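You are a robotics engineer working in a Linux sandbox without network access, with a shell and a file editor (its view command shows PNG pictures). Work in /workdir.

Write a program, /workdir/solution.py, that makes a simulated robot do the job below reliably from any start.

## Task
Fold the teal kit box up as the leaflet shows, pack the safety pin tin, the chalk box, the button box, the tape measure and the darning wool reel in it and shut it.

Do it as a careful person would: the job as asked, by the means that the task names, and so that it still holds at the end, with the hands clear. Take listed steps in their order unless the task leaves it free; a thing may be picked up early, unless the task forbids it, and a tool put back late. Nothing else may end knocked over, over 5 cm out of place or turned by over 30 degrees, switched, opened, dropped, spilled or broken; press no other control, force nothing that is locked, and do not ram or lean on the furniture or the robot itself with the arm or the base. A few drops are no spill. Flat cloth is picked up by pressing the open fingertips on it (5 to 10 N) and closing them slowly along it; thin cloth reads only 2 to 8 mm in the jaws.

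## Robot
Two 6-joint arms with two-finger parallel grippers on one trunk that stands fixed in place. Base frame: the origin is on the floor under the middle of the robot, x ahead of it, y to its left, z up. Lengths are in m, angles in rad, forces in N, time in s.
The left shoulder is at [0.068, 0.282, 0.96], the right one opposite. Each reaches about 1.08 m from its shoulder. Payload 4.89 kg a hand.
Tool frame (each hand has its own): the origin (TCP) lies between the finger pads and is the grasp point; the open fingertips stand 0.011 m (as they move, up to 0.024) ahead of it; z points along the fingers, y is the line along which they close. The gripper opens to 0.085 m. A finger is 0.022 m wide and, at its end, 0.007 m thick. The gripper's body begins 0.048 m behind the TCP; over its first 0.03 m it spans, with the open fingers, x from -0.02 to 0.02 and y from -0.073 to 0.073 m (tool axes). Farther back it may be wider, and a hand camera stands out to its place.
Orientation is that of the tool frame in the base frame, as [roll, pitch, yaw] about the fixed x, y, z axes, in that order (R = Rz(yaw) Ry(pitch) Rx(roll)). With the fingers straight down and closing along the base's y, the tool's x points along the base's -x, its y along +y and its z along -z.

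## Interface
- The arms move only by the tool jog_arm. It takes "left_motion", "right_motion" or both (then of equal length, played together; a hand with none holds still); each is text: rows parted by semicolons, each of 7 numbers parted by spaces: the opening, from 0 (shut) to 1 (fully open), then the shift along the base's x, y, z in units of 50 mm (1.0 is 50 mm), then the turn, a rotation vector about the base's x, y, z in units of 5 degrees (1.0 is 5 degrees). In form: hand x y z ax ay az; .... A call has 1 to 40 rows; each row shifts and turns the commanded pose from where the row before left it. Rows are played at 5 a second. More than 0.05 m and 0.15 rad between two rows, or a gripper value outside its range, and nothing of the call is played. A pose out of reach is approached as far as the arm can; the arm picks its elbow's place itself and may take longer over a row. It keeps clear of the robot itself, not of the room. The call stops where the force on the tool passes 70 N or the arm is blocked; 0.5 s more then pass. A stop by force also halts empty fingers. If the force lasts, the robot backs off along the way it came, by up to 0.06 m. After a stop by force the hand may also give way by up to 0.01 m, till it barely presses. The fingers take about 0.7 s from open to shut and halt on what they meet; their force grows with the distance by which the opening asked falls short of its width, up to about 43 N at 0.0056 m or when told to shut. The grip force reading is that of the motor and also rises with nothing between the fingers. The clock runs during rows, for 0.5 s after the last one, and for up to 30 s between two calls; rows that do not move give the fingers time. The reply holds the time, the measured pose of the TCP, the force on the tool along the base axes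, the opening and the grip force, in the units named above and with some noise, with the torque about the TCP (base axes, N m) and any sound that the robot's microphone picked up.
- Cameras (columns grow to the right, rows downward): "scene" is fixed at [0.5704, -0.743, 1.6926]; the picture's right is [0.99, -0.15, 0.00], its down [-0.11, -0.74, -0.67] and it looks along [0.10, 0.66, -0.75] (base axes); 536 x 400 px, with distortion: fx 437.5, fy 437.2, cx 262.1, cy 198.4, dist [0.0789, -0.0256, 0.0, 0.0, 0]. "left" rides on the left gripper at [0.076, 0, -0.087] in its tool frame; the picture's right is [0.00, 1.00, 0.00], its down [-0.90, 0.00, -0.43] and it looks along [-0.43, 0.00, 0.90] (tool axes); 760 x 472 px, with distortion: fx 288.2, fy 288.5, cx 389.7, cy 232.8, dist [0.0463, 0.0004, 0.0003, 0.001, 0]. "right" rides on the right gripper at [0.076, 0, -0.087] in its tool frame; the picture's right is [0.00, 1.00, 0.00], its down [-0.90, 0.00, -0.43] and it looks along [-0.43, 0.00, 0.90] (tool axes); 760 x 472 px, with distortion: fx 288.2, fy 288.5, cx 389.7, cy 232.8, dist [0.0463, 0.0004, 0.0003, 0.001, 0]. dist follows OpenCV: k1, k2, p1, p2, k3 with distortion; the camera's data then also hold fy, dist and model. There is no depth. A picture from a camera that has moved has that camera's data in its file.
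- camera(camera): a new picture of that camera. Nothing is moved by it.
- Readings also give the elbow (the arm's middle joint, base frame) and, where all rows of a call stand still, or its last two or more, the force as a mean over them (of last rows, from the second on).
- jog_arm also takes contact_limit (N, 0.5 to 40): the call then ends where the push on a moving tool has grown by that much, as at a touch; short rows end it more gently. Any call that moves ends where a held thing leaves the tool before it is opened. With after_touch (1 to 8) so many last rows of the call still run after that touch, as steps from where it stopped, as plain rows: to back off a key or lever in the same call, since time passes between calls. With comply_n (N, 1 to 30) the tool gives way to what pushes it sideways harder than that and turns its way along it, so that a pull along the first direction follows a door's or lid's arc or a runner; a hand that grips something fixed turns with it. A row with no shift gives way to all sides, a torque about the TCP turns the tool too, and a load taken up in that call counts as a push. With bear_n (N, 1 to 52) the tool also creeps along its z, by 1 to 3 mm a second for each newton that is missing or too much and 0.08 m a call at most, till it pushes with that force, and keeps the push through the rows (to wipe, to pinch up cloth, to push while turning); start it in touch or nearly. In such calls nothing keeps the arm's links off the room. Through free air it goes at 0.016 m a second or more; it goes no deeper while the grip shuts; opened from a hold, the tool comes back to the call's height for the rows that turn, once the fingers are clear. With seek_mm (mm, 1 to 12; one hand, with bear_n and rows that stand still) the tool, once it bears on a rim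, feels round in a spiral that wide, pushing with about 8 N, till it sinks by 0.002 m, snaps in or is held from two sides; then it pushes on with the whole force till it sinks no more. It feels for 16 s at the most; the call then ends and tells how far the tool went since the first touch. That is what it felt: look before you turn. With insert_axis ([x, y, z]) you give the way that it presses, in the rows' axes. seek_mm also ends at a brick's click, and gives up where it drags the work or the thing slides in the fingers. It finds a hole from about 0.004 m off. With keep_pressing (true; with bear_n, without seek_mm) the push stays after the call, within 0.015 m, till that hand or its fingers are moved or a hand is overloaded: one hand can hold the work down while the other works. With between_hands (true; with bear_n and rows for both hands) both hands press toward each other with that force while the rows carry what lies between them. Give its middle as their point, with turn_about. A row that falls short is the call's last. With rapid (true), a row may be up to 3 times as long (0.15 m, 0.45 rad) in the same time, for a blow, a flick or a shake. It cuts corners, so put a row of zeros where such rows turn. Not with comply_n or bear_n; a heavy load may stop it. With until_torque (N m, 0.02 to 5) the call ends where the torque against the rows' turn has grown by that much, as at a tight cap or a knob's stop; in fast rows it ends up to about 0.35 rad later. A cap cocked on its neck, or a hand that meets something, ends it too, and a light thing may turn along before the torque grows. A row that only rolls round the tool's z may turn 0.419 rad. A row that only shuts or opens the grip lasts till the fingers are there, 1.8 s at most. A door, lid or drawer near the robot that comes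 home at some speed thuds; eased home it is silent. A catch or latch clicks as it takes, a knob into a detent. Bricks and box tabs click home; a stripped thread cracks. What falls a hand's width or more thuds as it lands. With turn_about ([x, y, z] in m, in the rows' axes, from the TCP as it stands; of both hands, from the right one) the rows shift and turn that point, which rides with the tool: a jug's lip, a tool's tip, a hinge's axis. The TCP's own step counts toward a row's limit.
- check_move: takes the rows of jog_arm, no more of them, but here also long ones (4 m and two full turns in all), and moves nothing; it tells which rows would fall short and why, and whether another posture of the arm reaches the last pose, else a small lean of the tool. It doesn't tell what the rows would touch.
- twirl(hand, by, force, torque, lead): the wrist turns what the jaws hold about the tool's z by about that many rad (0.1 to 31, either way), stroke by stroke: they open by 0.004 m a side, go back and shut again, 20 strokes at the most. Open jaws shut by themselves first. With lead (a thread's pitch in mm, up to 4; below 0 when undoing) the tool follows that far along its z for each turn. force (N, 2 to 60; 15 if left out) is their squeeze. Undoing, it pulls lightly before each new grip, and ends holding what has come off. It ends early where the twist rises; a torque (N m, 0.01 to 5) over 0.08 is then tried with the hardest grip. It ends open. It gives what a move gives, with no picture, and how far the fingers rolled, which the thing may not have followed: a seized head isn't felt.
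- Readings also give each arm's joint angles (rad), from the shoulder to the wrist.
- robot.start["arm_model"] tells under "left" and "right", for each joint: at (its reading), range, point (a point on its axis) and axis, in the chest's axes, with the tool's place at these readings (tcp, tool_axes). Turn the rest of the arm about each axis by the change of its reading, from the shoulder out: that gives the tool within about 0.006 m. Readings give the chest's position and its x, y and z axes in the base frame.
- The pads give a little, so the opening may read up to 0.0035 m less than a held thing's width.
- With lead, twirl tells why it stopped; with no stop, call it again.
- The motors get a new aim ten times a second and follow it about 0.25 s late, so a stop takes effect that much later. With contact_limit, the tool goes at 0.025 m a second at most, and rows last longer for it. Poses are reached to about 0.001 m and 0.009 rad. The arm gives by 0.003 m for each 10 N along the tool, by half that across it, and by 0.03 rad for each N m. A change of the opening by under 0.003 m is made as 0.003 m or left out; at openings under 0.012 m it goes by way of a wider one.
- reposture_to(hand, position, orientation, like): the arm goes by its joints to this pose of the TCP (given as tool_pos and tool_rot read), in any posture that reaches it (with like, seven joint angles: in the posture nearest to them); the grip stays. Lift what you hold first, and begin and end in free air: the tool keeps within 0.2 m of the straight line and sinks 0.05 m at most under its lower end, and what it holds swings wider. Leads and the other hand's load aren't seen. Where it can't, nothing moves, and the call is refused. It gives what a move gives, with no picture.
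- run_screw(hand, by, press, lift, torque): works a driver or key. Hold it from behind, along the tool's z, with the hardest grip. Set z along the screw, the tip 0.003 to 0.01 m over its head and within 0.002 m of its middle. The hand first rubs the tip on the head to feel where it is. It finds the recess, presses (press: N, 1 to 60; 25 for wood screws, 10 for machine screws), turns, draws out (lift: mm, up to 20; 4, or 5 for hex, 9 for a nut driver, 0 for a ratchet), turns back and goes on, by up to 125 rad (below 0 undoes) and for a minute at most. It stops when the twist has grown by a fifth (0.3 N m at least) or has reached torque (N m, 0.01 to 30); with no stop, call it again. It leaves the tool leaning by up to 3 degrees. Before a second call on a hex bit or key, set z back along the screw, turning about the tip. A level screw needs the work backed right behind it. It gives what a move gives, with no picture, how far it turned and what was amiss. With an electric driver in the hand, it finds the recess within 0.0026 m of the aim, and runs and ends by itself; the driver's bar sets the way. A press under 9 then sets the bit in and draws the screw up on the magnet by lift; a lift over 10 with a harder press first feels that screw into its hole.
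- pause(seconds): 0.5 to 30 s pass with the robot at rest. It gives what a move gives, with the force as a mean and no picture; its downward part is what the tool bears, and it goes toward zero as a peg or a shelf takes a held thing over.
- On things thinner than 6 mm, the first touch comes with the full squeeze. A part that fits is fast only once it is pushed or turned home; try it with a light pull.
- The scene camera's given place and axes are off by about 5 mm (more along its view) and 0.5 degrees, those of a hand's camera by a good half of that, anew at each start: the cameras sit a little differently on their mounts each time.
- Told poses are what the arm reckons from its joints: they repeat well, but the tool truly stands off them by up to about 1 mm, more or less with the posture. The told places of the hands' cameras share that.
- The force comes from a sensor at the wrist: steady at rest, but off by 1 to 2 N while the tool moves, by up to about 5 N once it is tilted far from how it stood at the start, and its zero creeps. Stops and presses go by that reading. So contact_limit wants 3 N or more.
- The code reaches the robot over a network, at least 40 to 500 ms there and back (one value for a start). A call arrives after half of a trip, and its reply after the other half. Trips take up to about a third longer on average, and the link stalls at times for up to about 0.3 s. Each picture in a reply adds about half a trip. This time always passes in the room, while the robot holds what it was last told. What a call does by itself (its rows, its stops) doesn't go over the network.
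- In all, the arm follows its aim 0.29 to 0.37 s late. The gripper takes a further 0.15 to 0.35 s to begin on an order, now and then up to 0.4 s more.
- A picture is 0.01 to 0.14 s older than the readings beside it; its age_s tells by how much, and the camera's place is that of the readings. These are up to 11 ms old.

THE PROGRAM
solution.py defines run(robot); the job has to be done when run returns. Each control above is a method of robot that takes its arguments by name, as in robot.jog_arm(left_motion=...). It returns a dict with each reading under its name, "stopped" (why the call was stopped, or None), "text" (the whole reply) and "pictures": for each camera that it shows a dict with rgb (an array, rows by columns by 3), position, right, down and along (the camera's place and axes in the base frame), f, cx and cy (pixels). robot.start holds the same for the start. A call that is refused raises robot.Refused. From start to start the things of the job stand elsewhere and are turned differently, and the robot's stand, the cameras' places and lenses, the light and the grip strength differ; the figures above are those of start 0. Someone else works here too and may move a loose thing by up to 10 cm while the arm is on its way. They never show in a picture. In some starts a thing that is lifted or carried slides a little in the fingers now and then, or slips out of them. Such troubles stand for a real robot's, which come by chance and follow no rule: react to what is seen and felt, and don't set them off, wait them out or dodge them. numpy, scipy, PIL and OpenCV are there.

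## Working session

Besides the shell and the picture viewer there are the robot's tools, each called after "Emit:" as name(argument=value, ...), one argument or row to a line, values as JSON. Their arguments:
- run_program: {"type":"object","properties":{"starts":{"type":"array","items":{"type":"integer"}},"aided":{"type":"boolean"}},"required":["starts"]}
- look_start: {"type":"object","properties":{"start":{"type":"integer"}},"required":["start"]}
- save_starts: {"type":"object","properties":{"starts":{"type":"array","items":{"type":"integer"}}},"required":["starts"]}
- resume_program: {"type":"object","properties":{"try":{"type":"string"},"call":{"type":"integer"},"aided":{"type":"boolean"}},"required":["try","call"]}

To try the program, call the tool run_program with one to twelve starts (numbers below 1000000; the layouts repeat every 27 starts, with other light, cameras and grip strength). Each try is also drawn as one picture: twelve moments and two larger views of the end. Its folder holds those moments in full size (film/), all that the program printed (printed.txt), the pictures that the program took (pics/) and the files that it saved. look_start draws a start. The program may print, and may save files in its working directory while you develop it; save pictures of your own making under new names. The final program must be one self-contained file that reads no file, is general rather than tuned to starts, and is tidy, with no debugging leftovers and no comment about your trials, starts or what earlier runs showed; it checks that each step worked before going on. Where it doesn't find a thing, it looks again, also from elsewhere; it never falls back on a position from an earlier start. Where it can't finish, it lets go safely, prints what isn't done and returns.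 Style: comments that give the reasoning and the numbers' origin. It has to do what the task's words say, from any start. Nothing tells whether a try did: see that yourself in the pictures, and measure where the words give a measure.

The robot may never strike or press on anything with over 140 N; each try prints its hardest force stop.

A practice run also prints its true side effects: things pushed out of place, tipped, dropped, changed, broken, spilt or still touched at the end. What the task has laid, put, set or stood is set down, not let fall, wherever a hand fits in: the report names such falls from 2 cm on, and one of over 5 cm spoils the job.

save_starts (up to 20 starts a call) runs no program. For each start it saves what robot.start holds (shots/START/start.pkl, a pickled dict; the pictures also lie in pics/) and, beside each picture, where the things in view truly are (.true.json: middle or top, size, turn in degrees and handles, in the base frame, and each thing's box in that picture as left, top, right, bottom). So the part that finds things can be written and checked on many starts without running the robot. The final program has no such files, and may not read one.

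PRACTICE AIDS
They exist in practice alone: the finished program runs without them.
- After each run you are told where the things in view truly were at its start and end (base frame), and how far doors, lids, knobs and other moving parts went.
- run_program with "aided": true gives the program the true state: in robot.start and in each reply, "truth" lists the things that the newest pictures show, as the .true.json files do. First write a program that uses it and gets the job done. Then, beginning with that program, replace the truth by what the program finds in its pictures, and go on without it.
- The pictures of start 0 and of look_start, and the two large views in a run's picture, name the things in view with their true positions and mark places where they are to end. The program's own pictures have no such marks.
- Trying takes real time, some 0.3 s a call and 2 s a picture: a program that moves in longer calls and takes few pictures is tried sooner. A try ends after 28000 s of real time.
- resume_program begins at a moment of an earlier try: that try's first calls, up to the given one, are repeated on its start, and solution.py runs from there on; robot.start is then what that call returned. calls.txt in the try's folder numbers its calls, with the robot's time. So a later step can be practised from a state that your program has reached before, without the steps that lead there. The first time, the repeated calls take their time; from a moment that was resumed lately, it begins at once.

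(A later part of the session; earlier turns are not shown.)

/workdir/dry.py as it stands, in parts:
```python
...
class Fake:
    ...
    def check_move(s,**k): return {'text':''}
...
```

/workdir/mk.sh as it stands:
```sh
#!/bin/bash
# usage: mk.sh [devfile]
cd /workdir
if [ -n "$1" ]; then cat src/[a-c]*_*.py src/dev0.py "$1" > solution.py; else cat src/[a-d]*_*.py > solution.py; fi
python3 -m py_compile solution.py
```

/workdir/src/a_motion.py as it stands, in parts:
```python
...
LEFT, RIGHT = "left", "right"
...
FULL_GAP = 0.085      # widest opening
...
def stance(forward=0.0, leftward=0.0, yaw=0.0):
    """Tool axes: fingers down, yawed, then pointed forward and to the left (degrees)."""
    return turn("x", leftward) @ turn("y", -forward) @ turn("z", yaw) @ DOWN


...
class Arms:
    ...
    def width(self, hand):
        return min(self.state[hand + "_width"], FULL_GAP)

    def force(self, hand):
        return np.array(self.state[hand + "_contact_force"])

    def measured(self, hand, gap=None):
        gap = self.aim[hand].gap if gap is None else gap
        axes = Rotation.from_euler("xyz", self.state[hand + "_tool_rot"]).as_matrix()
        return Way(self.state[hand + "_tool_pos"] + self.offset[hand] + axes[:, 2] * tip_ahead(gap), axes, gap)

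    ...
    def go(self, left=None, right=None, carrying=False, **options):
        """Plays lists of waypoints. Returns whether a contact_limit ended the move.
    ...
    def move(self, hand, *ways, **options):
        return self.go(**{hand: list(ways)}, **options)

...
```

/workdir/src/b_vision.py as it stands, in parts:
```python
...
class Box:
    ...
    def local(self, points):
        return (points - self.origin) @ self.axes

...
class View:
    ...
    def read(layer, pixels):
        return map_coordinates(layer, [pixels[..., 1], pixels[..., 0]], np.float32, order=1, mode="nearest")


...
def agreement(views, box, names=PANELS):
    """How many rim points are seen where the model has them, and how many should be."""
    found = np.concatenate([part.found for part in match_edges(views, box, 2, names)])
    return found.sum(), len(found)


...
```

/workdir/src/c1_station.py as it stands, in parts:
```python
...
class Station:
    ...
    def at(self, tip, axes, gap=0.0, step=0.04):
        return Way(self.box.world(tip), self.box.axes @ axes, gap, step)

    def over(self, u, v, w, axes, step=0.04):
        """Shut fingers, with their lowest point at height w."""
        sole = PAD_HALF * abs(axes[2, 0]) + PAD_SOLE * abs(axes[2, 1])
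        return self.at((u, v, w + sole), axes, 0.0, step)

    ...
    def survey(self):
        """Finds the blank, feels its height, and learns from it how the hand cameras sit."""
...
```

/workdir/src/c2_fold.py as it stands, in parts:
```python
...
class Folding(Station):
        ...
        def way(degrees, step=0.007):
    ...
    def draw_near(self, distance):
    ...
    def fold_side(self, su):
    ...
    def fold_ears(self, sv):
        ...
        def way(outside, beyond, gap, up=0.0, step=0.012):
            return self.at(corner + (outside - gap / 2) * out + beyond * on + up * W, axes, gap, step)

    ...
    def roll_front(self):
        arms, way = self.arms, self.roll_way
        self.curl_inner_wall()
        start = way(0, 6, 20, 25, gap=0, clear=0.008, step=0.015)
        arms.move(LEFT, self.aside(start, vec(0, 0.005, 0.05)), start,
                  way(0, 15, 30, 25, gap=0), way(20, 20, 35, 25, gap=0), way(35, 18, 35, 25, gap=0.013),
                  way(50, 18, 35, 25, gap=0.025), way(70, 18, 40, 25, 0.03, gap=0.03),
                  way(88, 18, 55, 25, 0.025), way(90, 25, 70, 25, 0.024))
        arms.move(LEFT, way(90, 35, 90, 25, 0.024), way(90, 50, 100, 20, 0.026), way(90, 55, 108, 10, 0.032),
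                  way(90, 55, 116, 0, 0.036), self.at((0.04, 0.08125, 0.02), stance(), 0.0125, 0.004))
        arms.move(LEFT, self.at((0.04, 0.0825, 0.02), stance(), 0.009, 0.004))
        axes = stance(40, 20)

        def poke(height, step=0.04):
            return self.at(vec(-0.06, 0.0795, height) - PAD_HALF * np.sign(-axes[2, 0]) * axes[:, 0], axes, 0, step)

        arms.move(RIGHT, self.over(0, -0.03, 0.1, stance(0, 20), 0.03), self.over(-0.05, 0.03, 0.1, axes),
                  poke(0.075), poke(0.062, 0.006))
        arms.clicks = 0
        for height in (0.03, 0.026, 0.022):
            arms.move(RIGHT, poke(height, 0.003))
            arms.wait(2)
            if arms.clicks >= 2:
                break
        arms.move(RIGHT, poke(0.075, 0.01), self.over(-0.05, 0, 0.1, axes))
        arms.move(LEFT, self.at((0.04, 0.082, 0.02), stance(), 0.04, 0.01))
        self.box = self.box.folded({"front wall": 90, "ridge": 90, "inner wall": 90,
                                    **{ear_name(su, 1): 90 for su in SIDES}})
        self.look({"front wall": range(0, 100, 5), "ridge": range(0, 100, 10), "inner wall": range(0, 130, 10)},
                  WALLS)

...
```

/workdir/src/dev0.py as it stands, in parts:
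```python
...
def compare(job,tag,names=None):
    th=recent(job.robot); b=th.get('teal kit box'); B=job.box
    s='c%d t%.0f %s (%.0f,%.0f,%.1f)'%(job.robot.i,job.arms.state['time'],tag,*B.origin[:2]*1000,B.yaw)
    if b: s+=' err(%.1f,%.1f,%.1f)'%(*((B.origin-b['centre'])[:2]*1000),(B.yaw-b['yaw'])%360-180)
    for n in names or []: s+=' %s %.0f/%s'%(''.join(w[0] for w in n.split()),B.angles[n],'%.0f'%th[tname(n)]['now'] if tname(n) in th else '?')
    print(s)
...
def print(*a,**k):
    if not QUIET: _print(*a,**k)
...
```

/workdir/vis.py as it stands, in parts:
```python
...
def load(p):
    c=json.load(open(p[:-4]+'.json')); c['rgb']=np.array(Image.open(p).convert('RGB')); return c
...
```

```bash
cd /workdir && cat lg.py; python3 lg.py 041_start15 66 87; python3 lg.py 041_start0 66 82
```

```text
import pickle,sys,numpy as np
np.set_printoptions(precision=1,suppress=True,linewidth=170)
L=pickle.load(open(f'/workdir/runs/{sys.argv[1]}/log.pkl','rb')); lo=int(sys.argv[2]); hi=int(sys.argv[3])
cmd={h:np.array(L[0][2][h+'_tool_pos'],float) for h in ('left','right')}
for i,(n,k,r) in enumerate(L):
    if n!='jog_arm': continue
    s=''
    for h in cmd:
        if h+'_motion' in k:
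            rows=np.array([[float(x) for x in w.split()] for w in k[h+'_motion'].split(';')]); cmd[h]=cmd[h]+rows[:,1:4].sum(0)*.05
            s+=' %s%d'%(h[0].upper(),len(rows))
        else: s+=' '+h[0]
        s+=' e%s F%s'%((np.array(r[h+'_tool_pos'])-cmd[h])*1000,np.array(r[h+'_contact_force']))
    ex=[l[:260] for l in r['text'].split('\n') if not l.startswith(('left_','right_','chest','time')) and 'joints allow' not in l]
    if lo<=i<=hi: print(i,'t%.0f'%r['time'],s,ex or '')
67 t169  L10 e[ 0.   0.9 37.5] F[-0.1  0.  -0.4] R10 e[ 0.8  0.1 48.2] F[-4.8 -1.1 21.2] 
68 t170  L3 e[ 0.1  1.2 38.5] F[-1.1 -1.2  2.7] r e[ 0.8  0.1 48.1] F[-4.6 -0.6 21.2] 
69 t172  L3 e[ 0.4  2.6 38.1] F[-0.8  5.7  1.7] r e[ 0.9 -0.  48.2] F[-4.5 -1.3 21.4] 
70 t173  L1 e[ 0.4  4.1 38. ] F[-1.   8.7  1.8] r e[ 0.9 -0.  48.1] F[-4.6 -1.6 21.6] 
71 t176  L14 e[ 0.5  3.3 40.4] F[-2.2  6.7  6.6] r e[ 1.  -0.1 48.1] F[-3.9 -1.6 21.2] 
72 t179  L6 e[-0.1  1.2 37.3] F[ 0.4 -0.3 -0.3] r e[ 1.1 -0.1 48.2] F[-4.  -1.6 21.5] 
73 t187  L32 e[-0.1  2.2 39.3] F[-1.5  2.3  4.6] r e[ 1.6 -0.  48.2] F[-2.9 -1.2 21.3] 
74 t189  L9 e[-0.1 -0.9 48.2] F[-0.6 -3.1 20.1] r e[ 1.6 -0.  48.2] F[-1.6 -0.3 20.5] 
75 t191  L1 e[-0.1 -1.9 48.1] F[-2.3 -4.8 21.6] r e[ 1.6  0.1 48.2] F[-1.4 -0.2 20.2] 
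76 t194  l e[ 0.1 -1.7 48.1] F[-3.3 -3.6 22.8] R14 e[-0.1  0.6 36.8] F[-0.6  0.  -0.4] 
77 t197  l e[ 0.2 -1.6 48. ] F[ 0.2 -3.4 18.8] R11 e[-0.5 -0.5 60.1] F[-1.4 -2.7 40. ] 
79 t201  l e[ 0.2 -1.4 47.9] F[-0.2 -2.6 20.6] R2 e[-0.6 -0.4 63.9] F[-2.  -3.2 45.7] 
81 t205  l e[ 0.2 -1.2 47.9] F[ 0.2 -2.4 20. ] R2 e[-0.7 -0.3 67.6] F[-2.3 -3.7 52.4] 
83 t210  l e[ 0.2 -1.3 48. ] F[-2.5 -1.9 22.1] R9 e[-0.6 -0.3 37.1] F[-0.9  0.5 -1.9] 
84 t213  L2 e[ 0.   0.6 37.1] F[-0.6 -0.7  1.1] r e[-0.1  0.1 36.8] F[-0.7  0.4 -1.1] 
85 t216  L8 e[-0.   1.1 37.3] F[ 0.  -0.8 -0.8] R8 e[-0.5  0.  36.8] F[ 0.4 -0.8  0. ] 
66 t164  L10 e[-0.6  0.3 37.1] F[ 0.3  0.3 -0.4] R10 e[-0.3  0.3 48.7] F[-4.3 -1.7 20.7] 
67 t165  L3 e[-0.9  0.4 38. ] F[ 0.  -0.1  0.6] r e[-0.2  0.3 48.7] F[-4.2 -1.3 20.7] 
68 t167  L3 e[-1.   3.8 37.5] F[-2.  11.6  1. ] r e[-0.1  0.3 48.7] F[-3.9 -2.2 20.8] 
69 t170  L14 e[-0.8  2.4 40.4] F[-0.9  5.9  6.1] r e[ 0.  -0.  48.7] F[-3.3 -2.2 20.5] 
70 t173  L6 e[ 0.2 -0.1 36.5] F[0.3 0.1 0.2] r e[ 0.1  0.1 48.7] F[-3.5 -2.3 20.9] 
71 t181  L32 e[ 0.3  1.1 39. ] F[3.  4.2 3.4] r e[ 0.4  0.1 48.9] F[-3.3 -1.7 20.5] 
72 t184  L9 e[ 1.2  1.6 41.2] F[-0.5  7.2  9.9] r e[ 0.4 -0.  48.9] F[-2.6 -2.  20.6] 
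73 t186  L1 e[ 0.5  2.1 36.5] F[-2.8 -0.2  2.7] r e[ 1.  -0.1 49.8] F[-1.9  0.4  2.7] ['stopped in row 1 (left hand): the held thing left the tool; the commanded pose is now the measured one']
74 t187  L2 e[ 1.3  3.9 36.1] F[4.9 4.1 0.4] R2 e[ 1.9 -0.2 60.9] F[-2.4 -0.8 24.4] 
75 t191  l e[ 0.2  2.3 36.1] F[0.8 0.3 0.4] R14 e[ 1.1  0.1 48.4] F[-0.5  0.6  0.5] 
76 t194  l e[ 0.2  2.3 35.7] F[4.1 1.2 1. ] R11 e[ 0.3 -0.9 74.6] F[-1.6 -4.4 46.8] ['heard: click, click']
78 t198  l e[ 0.3  2.2 36. ] F[0.8 0.5 0.1] R8 e[ 1.  -0.8 48.4] F[-0.6  0.8 -0.2] 
79 t201  L2 e[-1.   1.8 36.7] F[0.4 0.3 0.8] r e[ 0.9 -0.1 48.5] F[-0.8  0.9 -0.1] 
80 t203  L8 e[-0.5  1.9 36.5] F[ 0.   0.  -0.7] R8 e[ 0.5 -0.2 48.7] F[ 0.   0.4 -0.4] 
```

View /workdir/runs/041_start15/film.png

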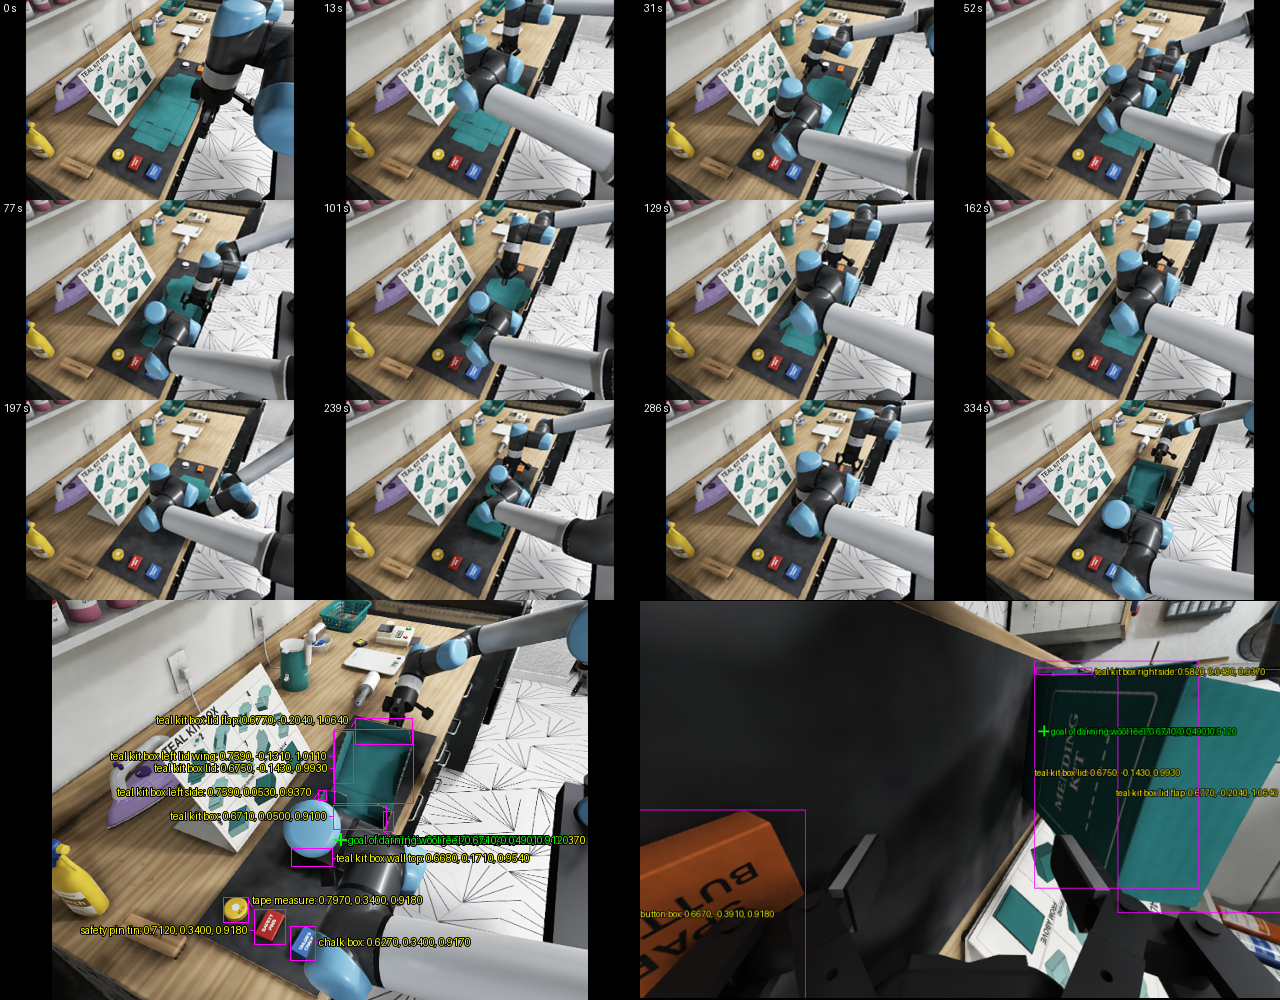

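```bash
cd /workdir && cat > lg.py <<'E'
import pickle,sys,numpy as np
np.set_printoptions(precision=0,suppress=True,linewidth=170)
L=pickle.load(open(f'/workdir/runs/{sys.argv[1]}/log.pkl','rb')); lo=int(sys.argv[2]); hi=int(sys.argv[3])
cmd={h:np.array(L[0][2][h+'_tool_pos'],float) for h in ('left','right')}
f=lambda a:'('+','.join('%.0f'%x for x in a)+')'
for i,(n,k,r) in enumerate(L):
    if n!='jog_arm': continue
    s=''
    for h in cmd:
        if h+'_motion' in k:
            rows=np.array([[float(x) for x in w.split()] for w in k[h+'_motion'].split(';')]); cmd[h]=cmd[h]+rows[:,1:4].sum(0)*.05
            s+=' %s%d g%.0f/%.1f %.0fN'%(h[0].upper(),len(rows),rows[-1,0]*85,r[h+'_width']*1000,r[h+'_finger_force'])
        else: s+=' '+h[0]
        e=np.array(r[h+'_tool_pos'])-cmd[h]; F=np.array(r[h+'_contact_force'])
        if r['stopped'] or (np.linalg.norm(F)<1.5 and np.linalg.norm(e)>.003): cmd[h]=cmd[h]+e; e=e*0
        s+=' e%s F%s'%(f(e*1000),f(F))
    ex=[l[:90] for l in r['text'].split('\n') if not l.startswith(('left_','right_','chest','time')) and 'joints allow' not in l]
    if lo<=i<=hi: print(i,'t%.0f'%r['time'],s,ex or '')
E
python3 lg.py 041_start2 56 85; echo; python3 lg.py 041_start15 73 76;  python3 lg.py 041_start22 72 76; ls runs/041_start2/pics | tr '\n' ' '
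```

```text
56 t134  L12 g0/0.0 18N e(0,-1,-1) F(2,-0,-0) R12 g0/0.0 18N e(0,0,7) F(-4,1,14) 
57 t140  L26 g28/27.9 1N e(0,-0,0) F(1,-0,0) r e(0,0,7) F(-3,1,14) 
59 t145  L7 g36/36.1 0N e(-0,-1,1) F(2,-0,-0) r e(0,-0,7) F(-3,1,14) 
60 t152  L28 g28/27.9 0N e(0,-1,0) F(3,-0,0) r e(0,-2,7) F(-4,-3,14) 
62 t158  L7 g36/36.1 0N e(1,-1,0) F(1,0,-1) r e(0,-1,7) F(-3,-2,13) 
63 t162  L14 g0/0.0 20N e(1,-1,-0) F(-0,-0,-0) R14 g0/0.0 19N e(-0,1,-1) F(1,0,-0) 
66 t167  L10 g85/85.1 0N e(1,-1,1) F(0,0,0) R10 g0/0.0 19N e(-0,-0,11) F(-4,0,21) 
67 t168  L3 g85/85.1 0N e(1,-1,1) F(0,-0,0) r e(-0,-0,11) F(-4,0,21) 
68 t170  L3 g85/85.6 1N e(0,2,1) F(-1,9,1) r e(-0,-0,11) F(-4,-0,21) 
69 t171  L1 g85/85.6 0N e(0,3,1) F(-2,10,2) r e(-0,-0,11) F(-3,-1,21) 
70 t174  L14 g85/85.6 0N e(0,2,4) F(-1,7,6) r e(-0,-0,11) F(-3,-1,21) 
71 t178  L6 g0/0.0 18N e(1,-1,-0) F(-0,-0,0) r e(-0,-0,11) F(-3,-1,21) 
72 t186  L32 g32/32.3 0N e(1,0,3) F(2,2,6) r e(0,-0,11) F(-2,-0,21) 
73 t188  L9 g13/27.5 20N e(1,-6,30) F(-8,-10,55) r e(0,-1,11) F(2,2,18) 
74 t190  L1 g9/25.3 18N e(1,-7,27) F(-6,-12,52) r e(0,-0,11) F(2,2,18) 
75 t191  l e(0,-0,0) F(0,0,0) R14 g0/0.0 19N e(0,-0,-0) F(0,1,1) ['stopped in row 2 (left hand): the held thing left the tool; the commanded pose is now the ']
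76 t194  L14 g9/13.6 12N e(1,-1,3) F(1,1,7) R14 g0/0.0 19N e(-1,0,-1) F(-0,2,2) 
77 t197  l e(1,-1,3) F(3,2,4) R11 g0/0.0 18N e(-2,-0,26) F(-2,-0,43) 
79 t201  l e(1,-1,3) F(3,2,3) R2 g0/0.0 19N e(-2,-0,29) F(-2,-1,49) 
81 t205  l e(1,-1,3) F(4,2,3) R2 g0/0.0 19N e(-2,-0,33) F(-3,-1,55) 
83 t210  l e(1,-0,3) F(0,2,5) R9 g0/0.0 19N e(-1,0,-1) F(-1,2,1) 
84 t212  L2 g40/40.0 1N e(0,-0,1) F(0,-1,2) r e(-1,0,-1) F(-1,2,1) 
85 t216  L8 g0/9.9 24N e(0,-0,1) F(-0,0,-0) R8 g0/0.0 19N e(-1,0,-1) F(0,0,0) 

73 t187  L32 g32/32.4 0N e(-0,3,3) F(-2,2,5) r e(2,-0,12) F(-3,-1,21) 
74 t189  L9 g13/18.0 14N e(-0,-0,12) F(-1,-3,20) r e(2,-0,12) F(-2,-0,20) 
75 t191  L1 g9/17.5 26N e(-0,-1,12) F(-2,-5,22) r e(2,0,12) F(-1,-0,20) 
76 t194  l e(-0,-1,12) F(-3,-4,23) R14 g0/0.0 24N e(0,1,0) F(-1,0,-0) 
72 t207  L32 g32/32.0 0N e(-2,1,2) F(0,1,4) r e(2,-0,13) F(-2,-1,22) 
73 t210  L9 g13/17.3 24N e(-2,-1,14) F(-3,2,24) r e(2,-0,13) F(-1,0,21) 
74 t212  L1 g9/17.3 39N e(-2,-2,14) F(-0,-1,25) r e(2,-0,13) F(-1,-0,22) 
75 t216  l e(-2,-1,14) F(-5,2,24) R14 g0/0.0 30N e(1,-1,1) F(1,1,2) 
76 t219  l e(-2,-1,14) F(-1,3,20) R11 g0/0.0 30N e(0,-1,25) F(1,-1,39) 
000_left.json 000_left.png 000_right.json 000_right.png 000_scene.json 000_scene.png 001_scene.json 001_scene.png 002_left.json 002_left.png 003_right.json 003_right.png 010_left.json 010_left.png 011_right.json 011_right.png 014_left.json 014_left.png 015_right.json 015_right.png 017_left.json 017_left.png 018_right.json 018_right.png 026_left.json 026_left.png 027_right.json 027_right.png 042_left.json 042_left.png 043_right.json 043_right.png 057_left.json 057_left.png 058_right.json 058_right.png 072_left.json 072_left.png 073_right.json 073_right.png 085_left.json 085_left.png 086_right.json 086_right.png 111_left.json 111_left.png 112_right.json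 112_right.png 115_left.json 115_left.png 116_right.json 116_right.png 
```

View /workdir/runs/041_start2/pics/085_left.png

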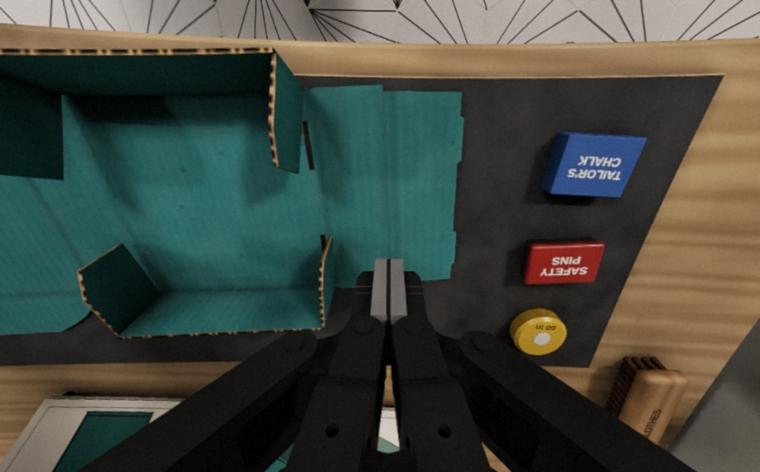

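```bash
cd /workdir && python3 - <<'E'
import pickle,numpy as np
for st in (2,0,15):
    L=pickle.load(open(f'runs/041_start{st}/log.pkl','rb'))
    for i in range(44,67):
        n,k,r=L[i]
        th={t['name']:t for t in r.get('truth',[])}
        s=' '.join('%s=%.0f'%(''.join(w[0] for w in nm.split()[3:]),t['now']) for nm,t in th.items() if 'now' in t and ('ear' in nm or 'side' in nm))
        if s: print(st,i,n,s)
E
cat runs/041_start2/calls.txt | sed -n 74,86p | cut -c1-150
```

```text
2 44 camera rfe=-23 rbe=-23 lfe=-13
2 45 camera rfe=-23 rbe=-23 lfe=-13
2 46 jog_arm ls=84 rs=87 lfe=-13 rfe=-23
2 47 jog_arm rbe=144 rs=88 ls=84 lfe=-13 rfe=-23
2 48 pause rbe=144 rs=88 ls=84 lfe=-13 rfe=-23
2 49 jog_arm rbe=82 ls=84 rs=87 lfe=-13 rfe=-23
2 50 jog_arm lbe=146 ls=88 rs=87 lfe=-13 rfe=-23
2 51 pause lbe=146 ls=88 rs=87 lfe=-13 rfe=-23
2 52 jog_arm lbe=84 ls=85 rs=87 lfe=-13 rfe=-23
2 53 jog_arm rfe=-23 rbe=82 lbe=84 lfe=-13
2 54 camera rfe=-23 rbe=82 lbe=84 lfe=-13
2 55 camera rfe=-23 rbe=82 lbe=84 lfe=-13
2 56 jog_arm lbe=84 rbe=82 ls=85 rs=87
2 57 jog_arm lfe=147 lbe=84 ls=86 rbe=82 rs=87
2 58 pause lfe=147 lbe=84 ls=86 rbe=82 rs=87
2 59 jog_arm lbe=84 rbe=82 lfe=84 ls=85 rs=87
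2 60 jog_arm rfe=168 lbe=84 rs=58 rbe=82 ls=85
2 61 pause rfe=168 lbe=84 rs=58 rbe=82 ls=85
2 62 jog_arm lbe=84 rfe=98 rbe=82 ls=85 rs=70
2 63 jog_arm rfe=98 rbe=82 lfe=84 lbe=84
2 64 camera rfe=98 rbe=82 lfe=84 lbe=84
2 65 camera rfe=98 rbe=82 lfe=84 lbe=84
2 66 jog_arm lbe=84 rbe=82 ls=85 lfe=84
0 44 camera rfe=-16 rbe=-16 lfe=-24
0 45 camera rfe=-16 rbe=-16 lfe=-24
0 46 jog_arm rs=85 ls=87 rfe=-16 lfe=-24
0 47 jog_arm rbe=146 rs=87 ls=87 rfe=-16 lfe=-24
0 48 pause rbe=146 rs=87 ls=87 rfe=-16 lfe=-24
0 49 jog_arm rbe=84 rs=85 ls=87 rfe=-16 lfe=-24
0 50 jog_arm lbe=144 ls=89 rs=85 rfe=-16 lfe=-24
0 51 pause lbe=144 ls=89 rs=85 rfe=-16 lfe=-24
0 52 jog_arm lbe=83 rs=85 ls=88 rfe=-16 lfe=-24
0 53 jog_arm rfe=-16 rbe=84 lbe=83 lfe=-24
0 54 camera rfe=-16 rbe=84 lbe=83 lfe=-24
0 55 camera rfe=-16 rbe=84 lbe=83 lfe=-24
0 56 jog_arm rbe=84 lbe=83 ls=88 rs=85
0 57 jog_arm lfe=146 ls=88 lbe=83 rbe=84 rs=85
0 58 pause lfe=146 ls=88 lbe=83 rbe=84 rs=85
0 59 jog_arm lbe=83 rbe=84 lfe=84 ls=87 rs=85
0 60 jog_arm rfe=149 rs=88 rbe=84 lbe=83 ls=87
0 61 pause rfe=150 rs=89 rbe=84 lbe=83 ls=87
0 62 jog_arm rbe=84 lbe=83 rfe=84 ls=87 rs=86 lfe=83
0 63 jog_arm rfe=84 rbe=84 lfe=83 lbe=83
0 64 camera rfe=84 rbe=84 lfe=83 lbe=83
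0 65 camera rfe=84 rbe=84 lfe=83 lbe=83
0 66 jog_arm rbe=84 lbe=83 rs=86 ls=87
15 44 jog_arm rfe=-29 rbe=-29 lfe=-24
15 45 camera rfe=-29 rbe=-29 lfe=-24
15 46 camera rfe=-29 rbe=-29 lfe=-24
15 47 jog_arm ls=87 rs=88 lfe=-24 rfe=-29
15 48 jog_arm rbe=146 rs=88 ls=87 lfe=-24 rfe=-29
15 49 pause rbe=146 rs=88 ls=87 lfe=-24 rfe=-29
15 50 jog_arm rbe=84 ls=87 rs=88 lfe=-24 rfe=-29
15 51 jog_arm lbe=147 ls=88 rs=88 lfe=-24 rfe=-29
15 52 pause lbe=147 ls=88 rs=88 lfe=-24 rfe=-29
15 53 jog_arm lbe=84 ls=86 rs=88 lfe=-24 rfe=-29
15 54 jog_arm rfe=-29 rbe=84 lbe=84 lfe=-24
15 55 camera rfe=-29 rbe=84 lbe=84 lfe=-24
15 56 camera rfe=-29 rbe=84 lbe=84 lfe=-24
15 57 jog_arm lbe=84 rbe=84 ls=86 rs=88
15 58 jog_arm lfe=144 lbe=84 ls=88 rbe=84 rs=88
15 59 pause lfe=144 lbe=84 ls=88 rbe=84 rs=88
15 60 jog_arm lbe=84 rbe=84 lfe=82 ls=87 rs=88
15 61 jog_arm rfe=145 lbe=84 rs=87 rbe=84 ls=87
15 62 pause rfe=144 lbe=84 rs=87 rbe=84 ls=87
15 63 jog_arm lbe=84 rbe=84 rfe=83 ls=87 rs=87 lfe=82
15 64 jog_arm rfe=83 rbe=84 lfe=82 lbe=84
15 65 camera rfe=83 rbe=84 lfe=82 lbe=84
15 66 camera rfe=83 rbe=84 lfe=82 lbe=84
74 190.1 s jog_arm
75 190.9 s jog_arm
76 194.4 s jog_arm
77 197.4 s jog_arm
78 199.9 s pause
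79 201.0 s jog_arm
80 203.6 s pause
81 204.7 s jog_arm
82 207.2 s pause
83 209.8 s jog_arm
84 212.1 s jog_arm
85 216.1 s jog_arm
86 216.1 s camera
```

```bash
cd /workdir && python3 - <<'E'
s=open('src/c2_fold.py').read()
old=s[s.index("        arms.move(LEFT, way(90, 35, 90, 25, 0.024)"):s.index("        axes = stance(40, 20)")]
new='''        arms.move(LEFT, way(90, 35, 90, 25, 0.024), way(90, 50, 100, 20, 0.026), way(90, 50, 100, 10, 0.04),
                  self.at((0.04, 0.07, 0.008), stance(), 0.036, 0.008))
        arms.go([self.at((0.04, 0.076, 0.008), stance(), 0.022, 0.003),
                 self.at((0.04, 0.0825, 0.008), stance(), 0.009, 0.002)],
                [self.over(0, -0.03, 0.1, stance(0, 20), 0.03)])
'''
s=s.replace(old,new)
s=s.replace('''        arms.move(RIGHT, self.over(0, -0.03, 0.1, stance(0, 20), 0.03), self.over(-0.05, 0.03, 0.1, axes),
                  poke(0.075), poke(0.062, 0.006))''','''        arms.move(RIGHT, self.over(-0.05, 0.03, 0.1, axes), poke(0.075), poke(0.062, 0.006))''')
s=s.replace("self.at((0.04, 0.082, 0.02), stance(), 0.04, 0.01))","self.at((0.04, 0.0825, 0.012), stance(), FULL_GAP, 0.01))")
open('src/c2_fold.py','w').write(s)
E
cat >> src/dev0.py <<'E'
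def angs(job,keys):
    th={t['name']:t for t in job.arms.state.get('truth',[])}
    return ' '.join('%s=%.0f'%(''.join(w[0] for w in nm.split()[3:]),t['now']) for nm,t in th.items() if 'now' in t and any(k in nm for k in keys))
def stepwise(job,keys,when):
    a=job.arms; go=a.go
    def f(left=None,right=None,**o):
        if not when(job.robot.i): return go(left,right,**o)
        if left and right: r=go(left,right,**o); print('c%d both'%job.robot.i,angs(job,keys),'w%.1f'%(a.width(LEFT)*1000)); return r
        h=LEFT if left else RIGHT
        for w in left or right:
            r=go(**{h:[w]},**o); m=a.measured(h)
            print('c%d'%job.robot.i,h[0],np.round(job.box.local(m.tip)*1000).astype(int),'F',np.round(a.force(h)).astype(int),'w%.1f'%(a.width(h)*1000),angs(job,keys))
        return r
    a.go=f
def guarded(f):
    def g(robot):
        try: f(robot)
        except Failed as e: print('FAILED c%d'%robot.i,str(e)[:150])
    return g
E
cat > src/dev.py <<'E'
RESUME=[('041_start2',59)]
class Dev(Folding):
    def place_box(self,views,scans=None,loose=()):
        ok=super().place_box(views,scans,loose)
        compare(self,'%d/%d'%agreement(views,self.box)+('' if ok else ' NOFIT'),list({**(scans or {}),**dict.fromkeys(loose)})); return ok
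@guarded
def dev(robot):
    j=Dev(robot); a=j.arms
    j.survey()
    robot.check_move(left_motion='0 10 0 0 0 0 0');robot.check_move(left_motion='0 1 0 0 0 0 0')
    stepwise(j,('right front ear','right side'),lambda i:59<=i<80)
    j.draw_near(0.045)
    j.fold_side(1); j.fold_side(-1); j.fold_ears(-1); j.fold_ears(1)
E
./mk.sh src/dev.py
```

```text
(no output)
```

Emit:
resume_program(
  try="041_start2",
  call=59,
  aided=true,
)

```text
start 2: the program ran to its end; ended at 188 s after 18 calls; force stops 0; side effects: none; picture: runs/042_start2/film.png
truly, at the start (base frame, m): teal kit box middle [0.765, 0.132, 0.91], turned 180.0 degrees; safety pin tin middle [0.765, 0.425, 0.918], turned -86.0 degrees; teal kit box inside top [0.765, 0.13, 0.912], turned 180.0 degrees; chalk box middle [0.68, 0.425, 0.917], turned -93.0 degrees; button box middle [0.72, -0.305, 0.918], turned -85.0 degrees; tape measure middle [0.85, 0.425, 0.918], turned -90.0 degrees; darning wool reel middle [0.82, -0.305, 0.919], turned -90.0 degrees; teal kit box right lid wing middle [0.662, -0.093, 0.91], turned to 0.0 degrees (shut 90.0, open 0.0); teal kit box right back ear middle [0.652, 0.019, 0.91], turned to 0.0 degrees (shut 90.0, open 0.0); teal kit box lid flap middle [0.765, -0.193, 0.91], turned to 0.0 degrees (shut 90.0, open 0.0); teal kit box lid middle [0.765, -0.09, 0.91], turned to 0.0 degrees (shut 90.0, open 0.0); teal kit box right front ear middle [0.652, 0.244, 0.91], turned to -0.0 degrees (shut 90.0, open 0.0); teal kit box right side middle [0.652, 0.132, 0.91], turned to -0.0 degrees (shut 90.0, open 0.0); teal kit box back wall middle [0.765, 0.018, 0.91], turned to -0.0 degrees (shut 90.0, open 0.0); black project board middle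 [0.765, 0.06, 0.904], turned -90.0 degrees; teal kit box wall top middle [0.765, 0.275, 0.91], turned to -0.0 degrees (shut 90.0, open 0.0)
truly, at the end (base frame, m): teal kit box middle [0.725, 0.133, 0.91], turned -179.0 degrees; safety pin tin middle [0.766, 0.425, 0.918], turned -86.0 degrees; teal kit box inside top [0.725, 0.131, 0.912], turned -179.0 degrees; chalk box middle [0.681, 0.425, 0.917], turned -93.0 degrees; button box middle [0.721, -0.305, 0.918], turned -85.0 degrees; tape measure middle [0.851, 0.425, 0.918], turned -90.0 degrees; darning wool reel middle [0.821, -0.305, 0.919], turned -90.0 degrees; teal kit box right front ear middle [0.665, 0.218, 0.938], turned to 83.5 degrees (shut 90.0, open 0.0); teal kit box wall top middle [0.723, 0.276, 0.911], turned to -0.0 degrees (shut 90.0, open 0.0); teal kit box right back ear middle [0.668, 0.045, 0.938], turned to 82.3 degrees (shut 90.0, open 0.0); teal kit box left front ear middle [0.783, 0.22, 0.939], turned to 84.3 degrees (shut 90.0, open 0.0); teal kit box front wall middle [0.723, 0.246, 0.911], turned to 0.0 degrees (shut 90.0, open 0.0); teal kit box inner wall middle [0.722, 0.305, 0.911], turned to 0.0 degrees (shut 90.0, open 0.0); teal kit box lid middle [0.729, -0.089, 0.91], turned to 0.0 degrees (shut 90.0, open 0.0); teal kit box back wall middle [0.727, 0.019, 0.91], turned to -0.0 degrees (shut 90.0, open 0.0); teal kit box left back ear middle [0.786, 0.047, 0.939], turned to 83.6 degrees (shut 90.0, open 0.0)
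truly, parts that move: teal kit box right lid wing turns from 90 (shut) to 0 (open) degrees: 0 at the start, 0 to 0 on the way, 0 at the end; teal kit box right back ear turns from 90 (shut) to 0 (open) degrees: 0 at the start, -51.3 to 143.9 on the way, 82.3 at the end; teal kit box lid flap turns from 90 (shut) to 0 (open) degrees: 0 at the start, 0 to 0 on the way, 0 at the end; teal kit box lid turns from 90 (shut) to 0 (open) degrees: 0 at the start, -0.1 to 0 on the way, 0 at the end; teal kit box right front ear turns from 90 (shut) to 0 (open) degrees: -0 at the start, -51.3 to 144.9 on the way, 83.5 at the end; teal kit box right side turns from 90 (shut) to 0 (open) degrees: -0 at the start, -0 to 152.8 on the way, 87.4 at the end; teal kit box back wall turns from 90 (shut) to 0 (open) degrees: -0 at the start, -0 to 0.1 on the way, -0 at the end; teal kit box wall top turns from 90 (shut) to 0 (open) degrees: -0 at the start, -0 to 0.1 on the way, -0 at the end
c60 l [-128  120   77] F [2 0 0] w0.0 rfe=-23 rs=87
c61 l [-129  120   12] F [ 2 -1  0] w0.0 rfe=-23 rs=87
c62 l [-95 119  12] F [1 0 0] w0.0 rfe=13 rs=88
c63 l [-81 111  12] F [ 0  0 -1] w0.0 rfe=42
c64 l [-74 101  13] F [1 2 0] w0.0 rfe=72
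c65 l [-72 101  12] F [2 0 0] w53.7 rfe=84
c66 l [-72 101  12] F [1 0 0] w53.7 rfe=84
c67 l [-69  82  16] F [1 1 0] w53.7 rfe=106 rs=86
c68 l [-68  72  18] F [ 1  1 -1] w44.0 rfe=119 rs=88
c69 l [-69  58  19] F [1 1 0] w40.0 rfe=134 rs=89
c70 l [-75  58  18] F [ 2 -1  0] w28.4 rfe=145 rs=90
c72 l [-74  58  19] F [2 0 0] w36.3 rfe=139 rs=88
c73 l [-73  58  19] F [1 0 0] w36.3 rfe=138 rs=87
c74 l [-72  58  87] F [ 2  0 -1] w36.3 rfe=84 rs=87
c75 both rfe=84 w0.0
c77 t188 331/397 (726,132,0.9) err(1.2,-0.9,-0.1) ffe 84/84 nfe 83/84 fs 86/? ns 86/?
== call 77 end
```

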